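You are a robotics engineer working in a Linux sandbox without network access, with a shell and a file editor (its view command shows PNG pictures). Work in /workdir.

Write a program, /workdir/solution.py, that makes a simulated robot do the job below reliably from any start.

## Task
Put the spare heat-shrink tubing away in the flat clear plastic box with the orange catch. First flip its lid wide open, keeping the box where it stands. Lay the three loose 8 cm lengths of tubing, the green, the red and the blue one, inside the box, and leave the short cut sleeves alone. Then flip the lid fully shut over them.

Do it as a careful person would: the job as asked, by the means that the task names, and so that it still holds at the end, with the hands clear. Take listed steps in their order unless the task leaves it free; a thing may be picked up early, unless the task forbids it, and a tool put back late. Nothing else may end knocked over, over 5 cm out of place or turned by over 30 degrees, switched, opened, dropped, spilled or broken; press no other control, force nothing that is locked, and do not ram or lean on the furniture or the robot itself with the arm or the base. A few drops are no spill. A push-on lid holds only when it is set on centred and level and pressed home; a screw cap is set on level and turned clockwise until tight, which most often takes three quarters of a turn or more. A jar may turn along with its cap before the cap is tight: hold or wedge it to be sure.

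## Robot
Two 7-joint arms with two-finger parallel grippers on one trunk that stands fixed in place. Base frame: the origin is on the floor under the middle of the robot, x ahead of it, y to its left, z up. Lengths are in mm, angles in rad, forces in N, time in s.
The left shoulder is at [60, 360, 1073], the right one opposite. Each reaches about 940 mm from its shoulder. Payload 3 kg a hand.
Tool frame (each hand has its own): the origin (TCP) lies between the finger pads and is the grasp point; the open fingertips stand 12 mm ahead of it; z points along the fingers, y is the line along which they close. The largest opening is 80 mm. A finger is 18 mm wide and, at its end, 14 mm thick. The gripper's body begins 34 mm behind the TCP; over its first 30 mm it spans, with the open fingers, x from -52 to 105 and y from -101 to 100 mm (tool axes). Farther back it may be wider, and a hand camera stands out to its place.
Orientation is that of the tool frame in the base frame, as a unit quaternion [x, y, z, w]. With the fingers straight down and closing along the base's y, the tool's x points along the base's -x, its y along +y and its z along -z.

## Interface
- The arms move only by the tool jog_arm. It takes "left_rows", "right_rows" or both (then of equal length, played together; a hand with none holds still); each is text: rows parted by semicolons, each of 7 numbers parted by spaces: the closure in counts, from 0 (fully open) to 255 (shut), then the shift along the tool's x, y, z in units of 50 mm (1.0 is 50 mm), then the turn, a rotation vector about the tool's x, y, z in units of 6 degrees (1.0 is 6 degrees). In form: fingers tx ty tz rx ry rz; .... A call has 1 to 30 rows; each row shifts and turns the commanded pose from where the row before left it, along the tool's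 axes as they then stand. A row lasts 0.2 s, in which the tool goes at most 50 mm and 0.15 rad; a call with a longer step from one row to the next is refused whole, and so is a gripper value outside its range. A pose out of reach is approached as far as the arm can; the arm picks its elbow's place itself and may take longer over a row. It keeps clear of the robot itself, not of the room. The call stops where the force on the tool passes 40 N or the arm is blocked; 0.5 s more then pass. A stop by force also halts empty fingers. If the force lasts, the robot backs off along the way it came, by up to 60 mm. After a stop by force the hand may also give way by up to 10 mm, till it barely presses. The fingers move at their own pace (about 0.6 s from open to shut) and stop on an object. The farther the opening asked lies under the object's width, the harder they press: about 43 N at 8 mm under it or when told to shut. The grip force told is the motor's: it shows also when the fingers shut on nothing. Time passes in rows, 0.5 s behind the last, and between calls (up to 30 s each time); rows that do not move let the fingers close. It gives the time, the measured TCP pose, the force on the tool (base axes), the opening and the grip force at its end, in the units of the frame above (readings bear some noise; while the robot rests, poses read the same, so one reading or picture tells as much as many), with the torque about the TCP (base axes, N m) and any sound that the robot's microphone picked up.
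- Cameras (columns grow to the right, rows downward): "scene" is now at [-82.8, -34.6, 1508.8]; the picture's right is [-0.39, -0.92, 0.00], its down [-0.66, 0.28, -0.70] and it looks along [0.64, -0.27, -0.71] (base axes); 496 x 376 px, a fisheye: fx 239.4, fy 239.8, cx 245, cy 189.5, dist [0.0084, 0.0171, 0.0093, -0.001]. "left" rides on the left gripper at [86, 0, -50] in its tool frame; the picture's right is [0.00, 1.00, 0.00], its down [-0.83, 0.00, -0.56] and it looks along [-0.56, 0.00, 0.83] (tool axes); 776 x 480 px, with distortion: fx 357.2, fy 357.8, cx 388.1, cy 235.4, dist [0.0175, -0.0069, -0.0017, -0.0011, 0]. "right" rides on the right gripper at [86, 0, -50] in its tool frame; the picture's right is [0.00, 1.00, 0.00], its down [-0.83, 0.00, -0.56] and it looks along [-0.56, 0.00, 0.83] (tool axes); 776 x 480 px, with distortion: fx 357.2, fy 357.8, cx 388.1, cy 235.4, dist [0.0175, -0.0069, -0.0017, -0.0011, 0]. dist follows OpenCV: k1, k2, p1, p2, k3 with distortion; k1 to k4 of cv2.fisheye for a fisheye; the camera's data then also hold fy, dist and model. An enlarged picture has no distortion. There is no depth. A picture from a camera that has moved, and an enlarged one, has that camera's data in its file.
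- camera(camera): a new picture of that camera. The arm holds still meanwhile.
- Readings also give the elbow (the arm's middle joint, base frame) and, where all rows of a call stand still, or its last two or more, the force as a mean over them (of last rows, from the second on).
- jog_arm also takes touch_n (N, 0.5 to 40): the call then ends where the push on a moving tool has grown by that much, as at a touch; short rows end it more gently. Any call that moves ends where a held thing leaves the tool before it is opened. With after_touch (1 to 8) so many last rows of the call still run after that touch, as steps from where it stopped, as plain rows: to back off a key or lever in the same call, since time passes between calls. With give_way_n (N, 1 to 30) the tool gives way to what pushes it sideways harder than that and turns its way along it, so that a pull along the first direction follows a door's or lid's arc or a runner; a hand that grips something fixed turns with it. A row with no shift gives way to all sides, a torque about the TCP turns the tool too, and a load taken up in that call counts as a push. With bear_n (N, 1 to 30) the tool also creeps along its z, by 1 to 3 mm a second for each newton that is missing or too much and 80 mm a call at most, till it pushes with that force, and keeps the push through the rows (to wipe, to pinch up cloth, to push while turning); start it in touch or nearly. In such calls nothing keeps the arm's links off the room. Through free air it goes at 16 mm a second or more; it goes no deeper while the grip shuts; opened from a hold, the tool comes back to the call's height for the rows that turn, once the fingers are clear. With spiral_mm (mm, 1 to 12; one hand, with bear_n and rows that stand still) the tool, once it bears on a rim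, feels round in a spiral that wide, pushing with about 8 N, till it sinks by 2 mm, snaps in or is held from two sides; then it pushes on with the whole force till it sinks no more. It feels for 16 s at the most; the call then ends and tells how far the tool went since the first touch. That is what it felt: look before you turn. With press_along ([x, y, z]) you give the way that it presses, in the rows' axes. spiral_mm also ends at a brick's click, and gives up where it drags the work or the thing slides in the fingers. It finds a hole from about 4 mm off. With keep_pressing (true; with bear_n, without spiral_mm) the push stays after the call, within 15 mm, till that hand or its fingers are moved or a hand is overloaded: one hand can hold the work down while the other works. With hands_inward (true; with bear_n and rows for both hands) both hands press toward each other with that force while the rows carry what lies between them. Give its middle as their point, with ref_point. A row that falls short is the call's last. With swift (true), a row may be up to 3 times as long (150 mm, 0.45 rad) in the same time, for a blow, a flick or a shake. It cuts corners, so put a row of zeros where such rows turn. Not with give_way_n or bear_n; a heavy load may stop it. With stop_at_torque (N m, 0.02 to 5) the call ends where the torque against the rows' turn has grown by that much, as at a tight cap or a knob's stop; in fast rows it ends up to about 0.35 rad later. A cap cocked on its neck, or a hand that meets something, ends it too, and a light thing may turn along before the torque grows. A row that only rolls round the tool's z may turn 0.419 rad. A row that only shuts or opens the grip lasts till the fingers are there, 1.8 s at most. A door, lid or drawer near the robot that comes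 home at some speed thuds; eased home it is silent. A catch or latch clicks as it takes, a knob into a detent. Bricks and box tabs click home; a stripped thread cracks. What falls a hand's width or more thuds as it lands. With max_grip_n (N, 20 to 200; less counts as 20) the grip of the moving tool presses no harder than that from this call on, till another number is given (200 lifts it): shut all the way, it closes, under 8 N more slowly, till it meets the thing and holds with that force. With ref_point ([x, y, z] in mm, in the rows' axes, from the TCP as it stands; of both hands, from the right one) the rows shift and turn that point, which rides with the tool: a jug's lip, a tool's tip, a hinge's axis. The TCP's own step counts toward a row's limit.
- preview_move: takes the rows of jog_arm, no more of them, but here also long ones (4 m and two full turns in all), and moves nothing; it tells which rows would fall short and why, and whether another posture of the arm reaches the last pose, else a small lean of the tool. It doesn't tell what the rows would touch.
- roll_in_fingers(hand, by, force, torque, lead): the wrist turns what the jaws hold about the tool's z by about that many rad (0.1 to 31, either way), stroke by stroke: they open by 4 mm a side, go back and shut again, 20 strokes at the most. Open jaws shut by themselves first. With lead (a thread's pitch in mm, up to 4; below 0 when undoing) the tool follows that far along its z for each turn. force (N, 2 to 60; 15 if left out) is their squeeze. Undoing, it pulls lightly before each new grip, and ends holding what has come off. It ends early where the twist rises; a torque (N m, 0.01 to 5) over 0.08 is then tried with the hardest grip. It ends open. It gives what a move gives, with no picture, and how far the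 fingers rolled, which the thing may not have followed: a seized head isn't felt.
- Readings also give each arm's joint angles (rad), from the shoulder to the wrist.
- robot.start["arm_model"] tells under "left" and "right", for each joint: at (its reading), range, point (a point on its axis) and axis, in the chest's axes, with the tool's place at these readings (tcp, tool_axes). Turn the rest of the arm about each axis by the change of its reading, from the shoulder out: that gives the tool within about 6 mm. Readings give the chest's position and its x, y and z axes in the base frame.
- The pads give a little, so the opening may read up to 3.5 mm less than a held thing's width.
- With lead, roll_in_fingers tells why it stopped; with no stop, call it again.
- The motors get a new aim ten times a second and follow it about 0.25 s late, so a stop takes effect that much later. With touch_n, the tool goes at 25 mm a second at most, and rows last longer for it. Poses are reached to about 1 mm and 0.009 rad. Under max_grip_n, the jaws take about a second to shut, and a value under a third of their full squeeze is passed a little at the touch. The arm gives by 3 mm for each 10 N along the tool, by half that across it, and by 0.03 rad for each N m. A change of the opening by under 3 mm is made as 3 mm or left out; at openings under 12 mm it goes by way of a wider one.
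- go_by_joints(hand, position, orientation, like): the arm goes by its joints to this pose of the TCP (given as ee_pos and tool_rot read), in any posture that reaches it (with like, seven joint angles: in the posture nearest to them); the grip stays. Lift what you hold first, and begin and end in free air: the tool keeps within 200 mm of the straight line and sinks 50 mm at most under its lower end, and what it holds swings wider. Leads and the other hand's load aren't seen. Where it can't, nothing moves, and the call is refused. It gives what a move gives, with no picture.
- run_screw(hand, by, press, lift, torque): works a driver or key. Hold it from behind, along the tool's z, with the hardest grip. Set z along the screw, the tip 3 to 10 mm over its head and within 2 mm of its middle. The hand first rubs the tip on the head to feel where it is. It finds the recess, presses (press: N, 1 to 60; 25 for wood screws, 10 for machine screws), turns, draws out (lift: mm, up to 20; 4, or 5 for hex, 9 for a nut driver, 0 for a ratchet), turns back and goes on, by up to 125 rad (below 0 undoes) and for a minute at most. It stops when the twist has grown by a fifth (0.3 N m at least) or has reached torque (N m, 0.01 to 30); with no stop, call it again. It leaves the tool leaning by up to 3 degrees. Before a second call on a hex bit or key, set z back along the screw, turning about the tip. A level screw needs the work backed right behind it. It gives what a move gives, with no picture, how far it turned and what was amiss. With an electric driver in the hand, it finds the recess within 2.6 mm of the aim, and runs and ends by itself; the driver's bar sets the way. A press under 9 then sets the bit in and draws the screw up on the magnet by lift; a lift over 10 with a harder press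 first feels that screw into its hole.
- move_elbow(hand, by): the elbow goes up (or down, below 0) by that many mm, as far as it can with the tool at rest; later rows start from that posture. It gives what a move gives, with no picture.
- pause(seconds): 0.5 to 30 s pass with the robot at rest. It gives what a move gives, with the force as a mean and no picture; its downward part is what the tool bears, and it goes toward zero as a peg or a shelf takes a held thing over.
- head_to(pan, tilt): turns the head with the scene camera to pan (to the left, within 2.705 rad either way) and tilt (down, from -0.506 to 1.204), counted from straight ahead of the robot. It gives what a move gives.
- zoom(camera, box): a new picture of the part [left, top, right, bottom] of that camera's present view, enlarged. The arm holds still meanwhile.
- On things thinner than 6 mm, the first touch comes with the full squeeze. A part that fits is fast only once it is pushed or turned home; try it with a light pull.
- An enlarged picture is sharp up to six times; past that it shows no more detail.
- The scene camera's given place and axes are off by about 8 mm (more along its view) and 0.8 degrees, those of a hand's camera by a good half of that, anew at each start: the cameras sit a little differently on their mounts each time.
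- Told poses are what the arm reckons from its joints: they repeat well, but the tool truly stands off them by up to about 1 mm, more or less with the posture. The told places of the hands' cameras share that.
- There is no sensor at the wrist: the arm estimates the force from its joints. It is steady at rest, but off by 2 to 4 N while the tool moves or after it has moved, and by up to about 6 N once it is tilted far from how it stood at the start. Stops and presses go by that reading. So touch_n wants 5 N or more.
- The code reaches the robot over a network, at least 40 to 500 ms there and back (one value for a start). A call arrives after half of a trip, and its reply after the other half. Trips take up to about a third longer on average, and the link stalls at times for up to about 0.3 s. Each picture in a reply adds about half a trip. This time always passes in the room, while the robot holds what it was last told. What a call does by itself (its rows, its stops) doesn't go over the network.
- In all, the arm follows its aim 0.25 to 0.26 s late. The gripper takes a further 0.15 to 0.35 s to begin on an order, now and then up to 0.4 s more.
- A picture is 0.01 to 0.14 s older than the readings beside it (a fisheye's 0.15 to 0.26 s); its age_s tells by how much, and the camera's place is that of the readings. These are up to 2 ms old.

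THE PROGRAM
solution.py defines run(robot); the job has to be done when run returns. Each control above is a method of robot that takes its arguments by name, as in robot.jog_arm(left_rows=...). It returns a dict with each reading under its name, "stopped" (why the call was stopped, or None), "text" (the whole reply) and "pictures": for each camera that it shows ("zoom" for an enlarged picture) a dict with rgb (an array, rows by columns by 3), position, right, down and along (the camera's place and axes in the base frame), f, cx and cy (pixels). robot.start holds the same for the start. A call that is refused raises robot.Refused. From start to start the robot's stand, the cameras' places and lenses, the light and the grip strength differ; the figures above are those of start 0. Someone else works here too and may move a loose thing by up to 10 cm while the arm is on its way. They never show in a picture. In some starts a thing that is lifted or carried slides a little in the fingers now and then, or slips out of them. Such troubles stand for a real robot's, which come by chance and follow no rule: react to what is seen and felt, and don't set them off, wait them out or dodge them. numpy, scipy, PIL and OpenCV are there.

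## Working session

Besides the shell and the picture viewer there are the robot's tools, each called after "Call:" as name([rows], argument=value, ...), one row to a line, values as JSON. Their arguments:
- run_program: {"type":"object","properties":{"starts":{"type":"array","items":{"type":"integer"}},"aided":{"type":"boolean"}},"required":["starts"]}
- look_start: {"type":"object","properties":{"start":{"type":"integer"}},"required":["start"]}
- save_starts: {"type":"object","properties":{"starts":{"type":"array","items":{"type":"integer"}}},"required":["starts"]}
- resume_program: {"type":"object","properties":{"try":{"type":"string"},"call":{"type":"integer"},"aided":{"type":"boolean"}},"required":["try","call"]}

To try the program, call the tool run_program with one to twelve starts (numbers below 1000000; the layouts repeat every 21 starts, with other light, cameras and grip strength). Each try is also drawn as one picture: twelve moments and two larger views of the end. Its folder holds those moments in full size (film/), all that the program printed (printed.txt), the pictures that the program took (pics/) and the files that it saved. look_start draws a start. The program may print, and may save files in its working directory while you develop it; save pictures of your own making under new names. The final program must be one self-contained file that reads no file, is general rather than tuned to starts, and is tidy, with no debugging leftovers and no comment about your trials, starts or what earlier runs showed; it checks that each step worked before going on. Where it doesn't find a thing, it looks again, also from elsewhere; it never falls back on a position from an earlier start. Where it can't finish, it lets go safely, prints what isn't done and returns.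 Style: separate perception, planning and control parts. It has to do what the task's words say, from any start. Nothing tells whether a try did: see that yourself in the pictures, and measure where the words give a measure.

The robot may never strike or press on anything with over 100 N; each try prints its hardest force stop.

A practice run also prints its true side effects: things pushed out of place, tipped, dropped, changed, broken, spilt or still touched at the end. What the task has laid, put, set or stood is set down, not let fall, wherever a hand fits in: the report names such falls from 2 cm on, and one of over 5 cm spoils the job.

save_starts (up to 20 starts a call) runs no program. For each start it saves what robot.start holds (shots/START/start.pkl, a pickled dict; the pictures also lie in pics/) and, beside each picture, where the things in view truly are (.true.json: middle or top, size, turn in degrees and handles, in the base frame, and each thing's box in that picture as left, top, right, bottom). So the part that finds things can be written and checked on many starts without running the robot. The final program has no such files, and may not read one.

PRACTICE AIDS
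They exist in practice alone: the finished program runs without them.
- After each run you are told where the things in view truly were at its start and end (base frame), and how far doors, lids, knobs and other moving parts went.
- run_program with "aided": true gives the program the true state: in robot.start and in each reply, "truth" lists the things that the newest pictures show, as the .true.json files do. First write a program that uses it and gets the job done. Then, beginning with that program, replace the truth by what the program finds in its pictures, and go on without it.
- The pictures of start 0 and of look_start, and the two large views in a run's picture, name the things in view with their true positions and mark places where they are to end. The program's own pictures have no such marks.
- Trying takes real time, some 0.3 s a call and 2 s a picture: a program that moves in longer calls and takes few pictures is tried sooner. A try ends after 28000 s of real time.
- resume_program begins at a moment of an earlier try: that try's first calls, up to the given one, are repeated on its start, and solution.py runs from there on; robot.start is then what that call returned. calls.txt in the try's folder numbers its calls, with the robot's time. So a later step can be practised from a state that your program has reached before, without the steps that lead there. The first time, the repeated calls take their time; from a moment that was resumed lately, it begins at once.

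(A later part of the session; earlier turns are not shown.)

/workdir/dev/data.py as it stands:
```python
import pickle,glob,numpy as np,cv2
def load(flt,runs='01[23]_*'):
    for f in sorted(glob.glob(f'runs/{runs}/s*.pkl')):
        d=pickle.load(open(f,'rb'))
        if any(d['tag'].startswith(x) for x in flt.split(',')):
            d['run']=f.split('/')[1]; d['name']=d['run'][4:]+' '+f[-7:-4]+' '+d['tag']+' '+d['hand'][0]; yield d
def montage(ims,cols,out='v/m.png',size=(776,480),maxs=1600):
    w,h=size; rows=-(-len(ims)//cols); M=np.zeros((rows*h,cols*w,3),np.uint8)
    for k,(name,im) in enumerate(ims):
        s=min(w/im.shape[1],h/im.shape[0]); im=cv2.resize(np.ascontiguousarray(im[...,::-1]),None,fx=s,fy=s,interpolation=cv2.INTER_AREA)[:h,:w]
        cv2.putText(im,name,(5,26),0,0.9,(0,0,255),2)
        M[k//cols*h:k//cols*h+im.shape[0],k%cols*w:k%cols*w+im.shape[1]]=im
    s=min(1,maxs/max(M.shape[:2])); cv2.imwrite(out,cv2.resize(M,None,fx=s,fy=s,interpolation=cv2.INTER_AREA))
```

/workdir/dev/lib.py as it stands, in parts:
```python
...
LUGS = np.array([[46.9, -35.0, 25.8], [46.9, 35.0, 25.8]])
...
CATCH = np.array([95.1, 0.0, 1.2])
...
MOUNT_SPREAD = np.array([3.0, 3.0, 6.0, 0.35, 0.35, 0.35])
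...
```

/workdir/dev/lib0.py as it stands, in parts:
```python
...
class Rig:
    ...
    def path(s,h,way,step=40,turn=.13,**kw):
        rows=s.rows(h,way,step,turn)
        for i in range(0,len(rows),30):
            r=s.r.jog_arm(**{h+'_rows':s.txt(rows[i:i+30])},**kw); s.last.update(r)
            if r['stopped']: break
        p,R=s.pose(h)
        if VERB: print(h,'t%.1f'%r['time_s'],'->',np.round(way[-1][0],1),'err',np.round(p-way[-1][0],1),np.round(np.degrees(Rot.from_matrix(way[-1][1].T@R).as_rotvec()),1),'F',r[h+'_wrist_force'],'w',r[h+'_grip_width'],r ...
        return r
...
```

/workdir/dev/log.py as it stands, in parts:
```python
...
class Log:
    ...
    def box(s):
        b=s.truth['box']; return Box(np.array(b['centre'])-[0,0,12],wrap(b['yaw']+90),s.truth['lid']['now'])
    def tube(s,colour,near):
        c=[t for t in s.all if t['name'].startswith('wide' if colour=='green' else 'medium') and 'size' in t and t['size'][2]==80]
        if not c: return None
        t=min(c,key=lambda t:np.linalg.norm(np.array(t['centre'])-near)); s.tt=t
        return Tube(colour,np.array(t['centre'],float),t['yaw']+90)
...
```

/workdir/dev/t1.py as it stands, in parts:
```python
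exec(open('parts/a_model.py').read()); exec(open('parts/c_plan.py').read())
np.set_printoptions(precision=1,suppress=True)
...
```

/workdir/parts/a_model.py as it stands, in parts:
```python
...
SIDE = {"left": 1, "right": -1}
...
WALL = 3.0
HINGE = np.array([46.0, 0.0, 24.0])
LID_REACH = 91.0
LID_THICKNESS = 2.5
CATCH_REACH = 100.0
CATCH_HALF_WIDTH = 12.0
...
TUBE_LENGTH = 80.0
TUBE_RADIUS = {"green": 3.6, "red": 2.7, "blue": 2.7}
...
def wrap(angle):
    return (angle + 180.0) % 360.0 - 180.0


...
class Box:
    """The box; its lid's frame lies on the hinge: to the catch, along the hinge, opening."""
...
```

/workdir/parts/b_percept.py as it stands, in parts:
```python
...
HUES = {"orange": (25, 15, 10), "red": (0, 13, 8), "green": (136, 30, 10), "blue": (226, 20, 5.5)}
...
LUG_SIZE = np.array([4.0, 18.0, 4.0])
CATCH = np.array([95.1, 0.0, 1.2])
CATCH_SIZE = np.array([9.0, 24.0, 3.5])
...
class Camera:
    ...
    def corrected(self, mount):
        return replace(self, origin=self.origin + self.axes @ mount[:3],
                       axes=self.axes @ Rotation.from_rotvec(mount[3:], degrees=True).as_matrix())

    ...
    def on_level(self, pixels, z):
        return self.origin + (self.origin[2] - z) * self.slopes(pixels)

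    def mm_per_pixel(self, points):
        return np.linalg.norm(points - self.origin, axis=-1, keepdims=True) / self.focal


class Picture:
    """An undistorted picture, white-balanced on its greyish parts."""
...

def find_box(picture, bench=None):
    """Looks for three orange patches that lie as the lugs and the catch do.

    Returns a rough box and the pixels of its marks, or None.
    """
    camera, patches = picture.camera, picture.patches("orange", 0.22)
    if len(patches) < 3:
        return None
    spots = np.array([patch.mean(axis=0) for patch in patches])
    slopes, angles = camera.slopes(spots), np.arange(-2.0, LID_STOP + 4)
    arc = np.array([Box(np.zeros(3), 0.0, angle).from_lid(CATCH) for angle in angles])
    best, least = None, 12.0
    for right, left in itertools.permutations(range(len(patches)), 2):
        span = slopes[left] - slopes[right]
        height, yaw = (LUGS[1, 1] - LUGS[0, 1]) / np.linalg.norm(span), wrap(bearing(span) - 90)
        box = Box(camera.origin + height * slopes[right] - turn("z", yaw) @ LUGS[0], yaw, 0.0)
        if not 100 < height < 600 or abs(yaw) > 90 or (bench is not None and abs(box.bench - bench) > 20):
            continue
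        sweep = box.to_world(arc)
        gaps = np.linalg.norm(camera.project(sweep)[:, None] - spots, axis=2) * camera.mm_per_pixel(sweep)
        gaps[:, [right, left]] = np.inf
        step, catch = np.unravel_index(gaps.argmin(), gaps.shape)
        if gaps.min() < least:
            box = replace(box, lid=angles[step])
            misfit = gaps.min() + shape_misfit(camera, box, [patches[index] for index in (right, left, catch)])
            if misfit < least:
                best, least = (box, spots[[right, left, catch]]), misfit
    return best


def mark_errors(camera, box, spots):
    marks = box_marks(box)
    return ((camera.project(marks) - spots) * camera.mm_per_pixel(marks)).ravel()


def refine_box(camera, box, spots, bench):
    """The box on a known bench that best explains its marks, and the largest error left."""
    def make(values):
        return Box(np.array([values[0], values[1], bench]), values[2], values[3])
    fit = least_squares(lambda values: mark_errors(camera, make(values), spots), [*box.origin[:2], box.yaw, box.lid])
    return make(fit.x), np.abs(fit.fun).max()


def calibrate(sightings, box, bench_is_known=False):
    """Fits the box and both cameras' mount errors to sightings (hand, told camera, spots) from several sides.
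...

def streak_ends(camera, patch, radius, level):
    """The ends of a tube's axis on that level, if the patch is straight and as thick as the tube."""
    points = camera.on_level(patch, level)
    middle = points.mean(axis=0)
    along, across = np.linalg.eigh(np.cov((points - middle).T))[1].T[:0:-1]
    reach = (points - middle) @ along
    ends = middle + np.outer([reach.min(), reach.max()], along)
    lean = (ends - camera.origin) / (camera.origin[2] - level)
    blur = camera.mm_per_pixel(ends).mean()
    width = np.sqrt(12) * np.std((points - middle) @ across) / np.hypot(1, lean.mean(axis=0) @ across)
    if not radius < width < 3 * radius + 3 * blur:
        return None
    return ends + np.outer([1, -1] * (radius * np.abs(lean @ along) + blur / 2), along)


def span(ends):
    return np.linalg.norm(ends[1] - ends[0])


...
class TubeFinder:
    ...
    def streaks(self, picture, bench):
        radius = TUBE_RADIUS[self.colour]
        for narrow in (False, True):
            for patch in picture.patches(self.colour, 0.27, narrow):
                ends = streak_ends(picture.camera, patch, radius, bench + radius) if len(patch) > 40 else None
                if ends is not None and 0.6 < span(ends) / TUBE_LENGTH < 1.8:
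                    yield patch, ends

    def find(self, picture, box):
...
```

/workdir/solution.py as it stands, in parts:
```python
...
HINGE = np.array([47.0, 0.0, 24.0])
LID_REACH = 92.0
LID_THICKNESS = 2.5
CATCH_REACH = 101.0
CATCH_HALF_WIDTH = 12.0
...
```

```bash
cd /workdir && cat > dev/t3.py <<'E'
import sys; sys.path.insert(0,'dev')
from data import *; import lib; from lib import *
np.set_printoptions(precision=2,suppress=True,linewidth=200)
R=pickle.load(open('dev/cal.pkl','rb')); runs=list(R); M0=pickle.load(open('dev/mounts.pkl','rb'))
def tbox(d):
    b=d['box']['box']; return Box(np.array(b['centre'])-[0,0,12.],wrap(b['yaw']+90),d['box']['lid']['now'])
X=[]
for d in load('lid,shut,watch'):
    p=Picture(d['pic'],M0[d['run']][d['hand']]); r=find_box(p,800)
    if r: R[d['run']].append((d['hand'],p.told_camera,r[1],tbox(d))); X.append(d['tag'])
def res(v):
    lib.LUGS[:]=[[v[0],-v[1],v[2]],[v[0],v[1],v[2]]]; lib.CATCH[:]=[v[3],0,v[4]]; lib.HINGE[:]=[v[5],0,v[6]]
    M=v[7:].reshape(-1,2,6); out=[]
    for k,r in enumerate(runs):
        for h,c,s,b in R[r]: out.append(mark_errors(c.corrected(M[k,int(h=='right')]),b,s))
    return np.concatenate(out+[(0.4*M/MOUNT_SPREAD).ravel()])
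f=least_squares(res,np.r_[46,35,24.5,96.5,.7,46,24,np.zeros(12*len(runs))],loss='soft_l1',f_scale=.5); res(f.x)
print(f.x[:7],f.fun.std()); M=f.x[7:].reshape(-1,6); print(M.std(0),M.mean(0))
pickle.dump({r:dict(zip(SIDE,M[2*k:2*k+2])) for k,r in enumerate(runs)},open('dev/mounts.pkl','wb'))
for run,S in R.items():
    b=S[0][3]; box,m,e=calibrate([s[:3] for s in S[:6]],b)
    print(run,len(S),box.origin-b.origin,round(box.yaw,2),round(box.lid-b.lid,1),round(e,2),[round(refine_box(c.corrected(m[h]),t,s,box.bench)[1],1) for h,c,s,t in S[6:]])
E
python dev/t3.py;  python - <<'E'
import sys; sys.path.insert(0,'dev')
from data import *
montage([(d['name'],d['pic']['rgb']) for d in load('lid,watch blue','013_start[05]')],3)
E
```

```text
[46.92 34.97 25.84 95.88  0.27 47.05 24.88] 0.33559666652942416
[1.97 3.07 4.87 0.37 0.27 0.25] [0.69 0.69 1.19 0.03 0.13 0.11]
012_start3 12 [ 0.7  -0.54  0.37] 0.05 -0.1 0.3 [np.float64(0.2), np.float64(0.4), np.float64(0.3), np.float64(0.3), np.float64(0.1), np.float64(0.1)]
013_start0 11 [-0.56  0.69  0.38] -0.02 0.2 0.54 [np.float64(0.3), np.float64(0.1), np.float64(0.2), np.float64(0.2), np.float64(0.2)]
013_start1 11 [-0.2  -0.27 -0.35] 0.13 -0.1 0.3 [np.float64(0.4), np.float64(0.3), np.float64(0.2), np.float64(0.0), np.float64(0.1)]
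013_start2 11 [ 0.45 -0.39 -1.92] 0.1 -0.3 0.32 [np.float64(0.2), np.float64(0.5), np.float64(0.3), np.float64(0.2), np.float64(0.1)]
013_start4 11 [-0.81 -0.2   2.74] 0.08 -0.0 0.36 [np.float64(0.1), np.float64(0.2), np.float64(0.1), np.float64(0.1), np.float64(0.2)]
013_start5 10 [-1.06 -0.14  0.94] -0.13 -0.1 0.36 [np.float64(0.1), np.float64(0.3), np.float64(0.1), np.float64(0.1)]
013_start7 12 [ 0.47 -1.2  -0.28] -0.1 -0.0 0.32 [np.float64(0.1), np.float64(0.1), np.float64(0.3), np.float64(0.1), np.float64(0.1), np.float64(0.1)]
013_start8 11 [ 0.73 -0.41 -2.34] 0.15 -0.1 0.4 [np.float64(0.1), np.float64(0.5), np.float64(0.1), np.float64(0.1), np.float64(0.1)]
```

View /workdir/v/m.png

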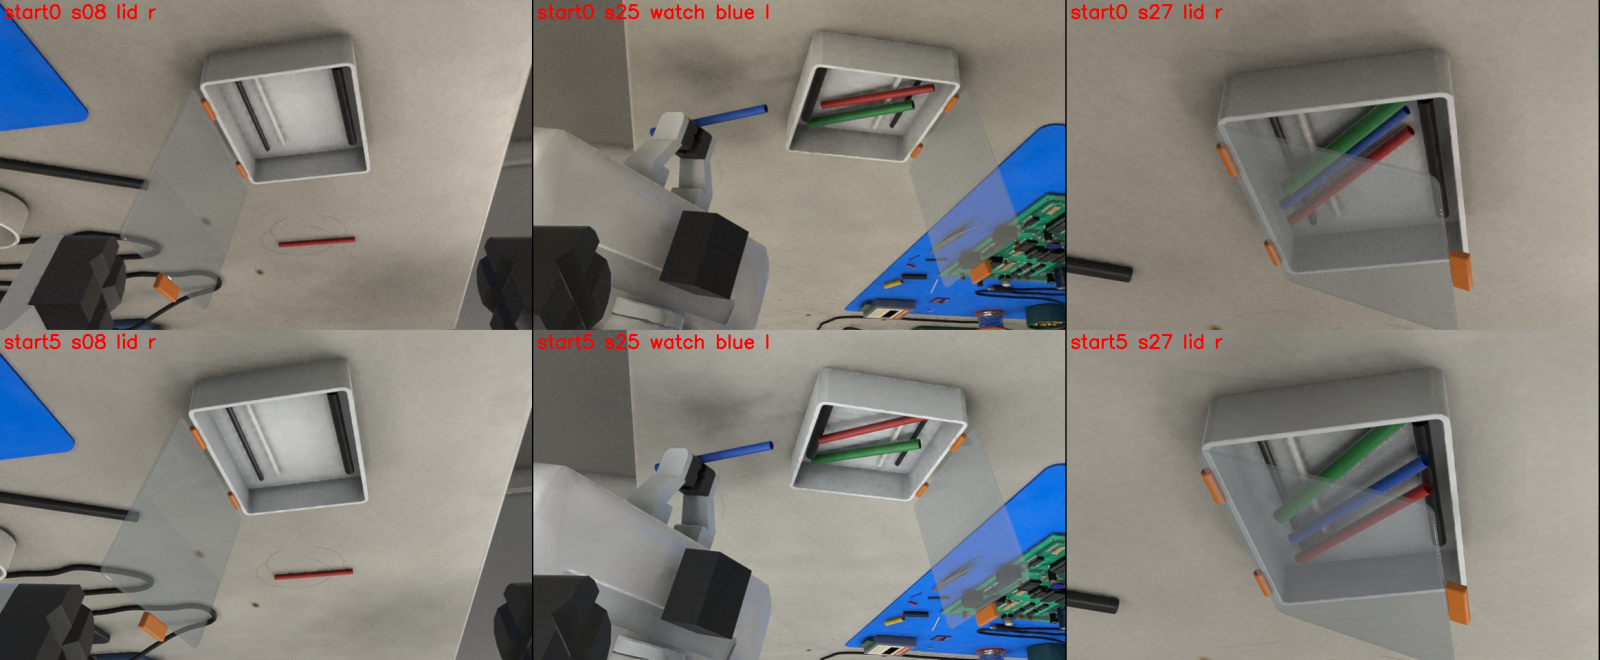

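```bash
cd /workdir && python - <<'E'
s=open('parts/a_model.py').read()
s=s.replace('HINGE = np.array([46.0, 0.0, 24.0])','HINGE = np.array([47.0, 0.0, 25.0])').replace('LID_REACH = 91.0','LID_REACH = 92.0').replace('CATCH_REACH = 100.0','CATCH_REACH = 101.0')
s=s.replace('LID_THICKNESS = 2.5','LID_INNER_FACE, LID_OUTER_FACE = -1.0, 1.5')
open('parts/a_model.py','w').write(s)
s=open('parts/b_percept.py').read()
s=s.replace('CATCH = np.array([95.1, 0.0, 1.2])','CATCH = np.array([95.9, 0.0, 0.3])')
s=s.replace('''def find_box(picture, bench=None):
    """Looks for three orange patches that lie as the lugs and the catch do.

    Returns a rough box and the pixels of its marks, or None.
    """
    camera, patches = picture.camera, picture.patches("orange", 0.22)
    if len(patches) < 3:''','''def match_marks(camera, patches, bench):
    """Picks three patches that lie as the lugs and the catch do; gives a rough box and their pixels, or None."""
    if len(patches) < 3:''')
s=s.replace('''def mark_errors(''','''def find_box(picture, bench=None):
    return (match_marks(picture.camera, picture.patches("orange", 0.22), bench)
            or match_marks(picture.camera, picture.patches("orange", 0.4, narrow=True), bench))


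def mark_errors(''')
a=s.index('def streak_ends('); b=s.index('def span(')
s=s[:a]+'''def streak_ends(camera, patch, radius, level):
    """The ends of a tube's axis on that level, if the patch is a straight bar as thick as the tube."""
    points = camera.on_level(patch, level)
    middle = points.mean(axis=0)
    _, across, along = np.linalg.eigh(np.cov((points - middle).T))[1].T
    reach, offset = (points - middle) @ along, (points - middle) @ across
    ends = middle + np.outer([reach.min(), reach.max()], along)
    lean = (ends - camera.origin)[:, :2] / (camera.origin[2] - level)
    blur, width = 3 * camera.mm_per_pixel(ends).mean(), np.sqrt(12) * offset.std()
    expected = 2 * radius * np.hypot(1, lean.mean(axis=0) @ across[:2])
    if (np.linalg.norm(lean, axis=1).max() > 2.2 or np.ptp(offset) > 1.5 * width + blur
            or not 0.5 * expected < width < 1.5 * expected + blur):
        return None
    return ends + np.outer(0.7 * radius * np.abs(lean @ along[:2]) * [1, -1], along)


'''+s[b:]
s=s.replace('''        radius = TUBE_RADIUS[self.colour]
        for narrow in (False, True):
            for patch in picture.patches(self.colour, 0.27, narrow):
                ends = streak_ends(picture.camera, patch, radius, bench + radius) if len(patch) > 40 else None
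                if ends is not None and 0.6 < span(ends) / TUBE_LENGTH < 1.8:
                    yield patch, ends
''','''        radius, (hue, _, tolerance) = TUBE_RADIUS[self.colour], HUES[self.colour]
        for narrow in (False, True):
            for patch in picture.patches(self.colour, 0.27, narrow):
                if len(patch) > 40 and abs(np.median(wrap(picture.hue[patch[:, 1], patch[:, 0]] - hue))) < 0.8 * tolerance:
                    ends = streak_ends(picture.camera, patch, radius, bench + radius)
                    if ends is not None and 0.6 < span(ends) / TUBE_LENGTH < 1.8:
                        yield patch, ends
''')
open('parts/b_percept.py','w').write(s)
E
cat parts/a_model.py parts/b_percept.py > dev/lib.py; python dev/t5.py
```

```text
('find', 'blue') 16 [-0.4 -1.2 78.7 -0.7] [ 1.2 -0.3 79.5  0. ] [ 2.9  1.  80.5  0.6]
('find', 'green') 8 [-0.6 -1.1 77.6 -0.3] [ 1.  -0.3 78.7 -0. ] [ 2.2  0.5 79.8  0.3]
('find', 'red') 8 [-0.4 -0.6 78.9 -0.4] [ 0.7 -0.  79.7 -0.1] [ 1.5  0.7 80.4  0.2]
('held', 'blue') 16 [0.] [1.4] [3.]
('held', 'green') 16 [1.] [2.5] [6.]
('held', 'red') 16 [-1.] [1.1] [3.]
('hover', 'blue') 16 [-0.9 -0.6 79.6 -0.8] [ 0.8  0.6 80.9 -0.1] [ 4.   2.1 82.2  0.2]
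('hover', 'green') 8 [-0.7 -0.6 80.  -0.3] [ 0.9 -0.  80.7 -0. ] [ 2.6  0.4 81.5  0.2]
('hover', 'red') 8 [ 0.5 -0.5 80.7 -0.4] [ 1.  -0.1 81.3 -0.1] [ 1.2  0.1 81.9  0.1]
('lid', 'low') 9 [-0.1 -0.5 -0.4 -0.5  0. ] [ 0.3  0.2 -0.  -0.3  0.1] [ 0.6  1.   0.2 -0.1  0.3]
('lid', 'open') 8 [-0.7 -1.3 -0.4 -0.2  0. ] [-0.4 -0.5 -0.  -0.1  0.2] [ 0.2 -0.   0.3  0.2  0.3]
('shut', 'low') 8 [-0.5 -1.2 -0.3 -0.1  0. ] [-0.1 -0.3 -0.  -0.   0.1] [0.3 0.6 0.5 0.2 0.3]
('start', 'blue') 16 [-2.  -2.9 76.7 -0.5] [ 0.2 -0.2 78.6  0. ] [ 2.9  3.1 79.8  0.4]
('start', 'green') 14 [-2.2 -1.9 75.9 -0.6] [ 0.2  0.5 77.8 -0.1] [ 2.6  4.6 79.3  0.4]
('start', 'red') 11 [-3.1 -2.4 77.2 -0.4] [ 0.6  0.4 78.9  0. ] [ 3.9  4.7 80.2  0.6]
('watch', 'open') 24 [-0.4 -0.9 -0.4 -0.2  0. ] [-0.1  0.   0.1 -0.   0.2] [0.2 0.7 0.6 0.1 0.5]
```

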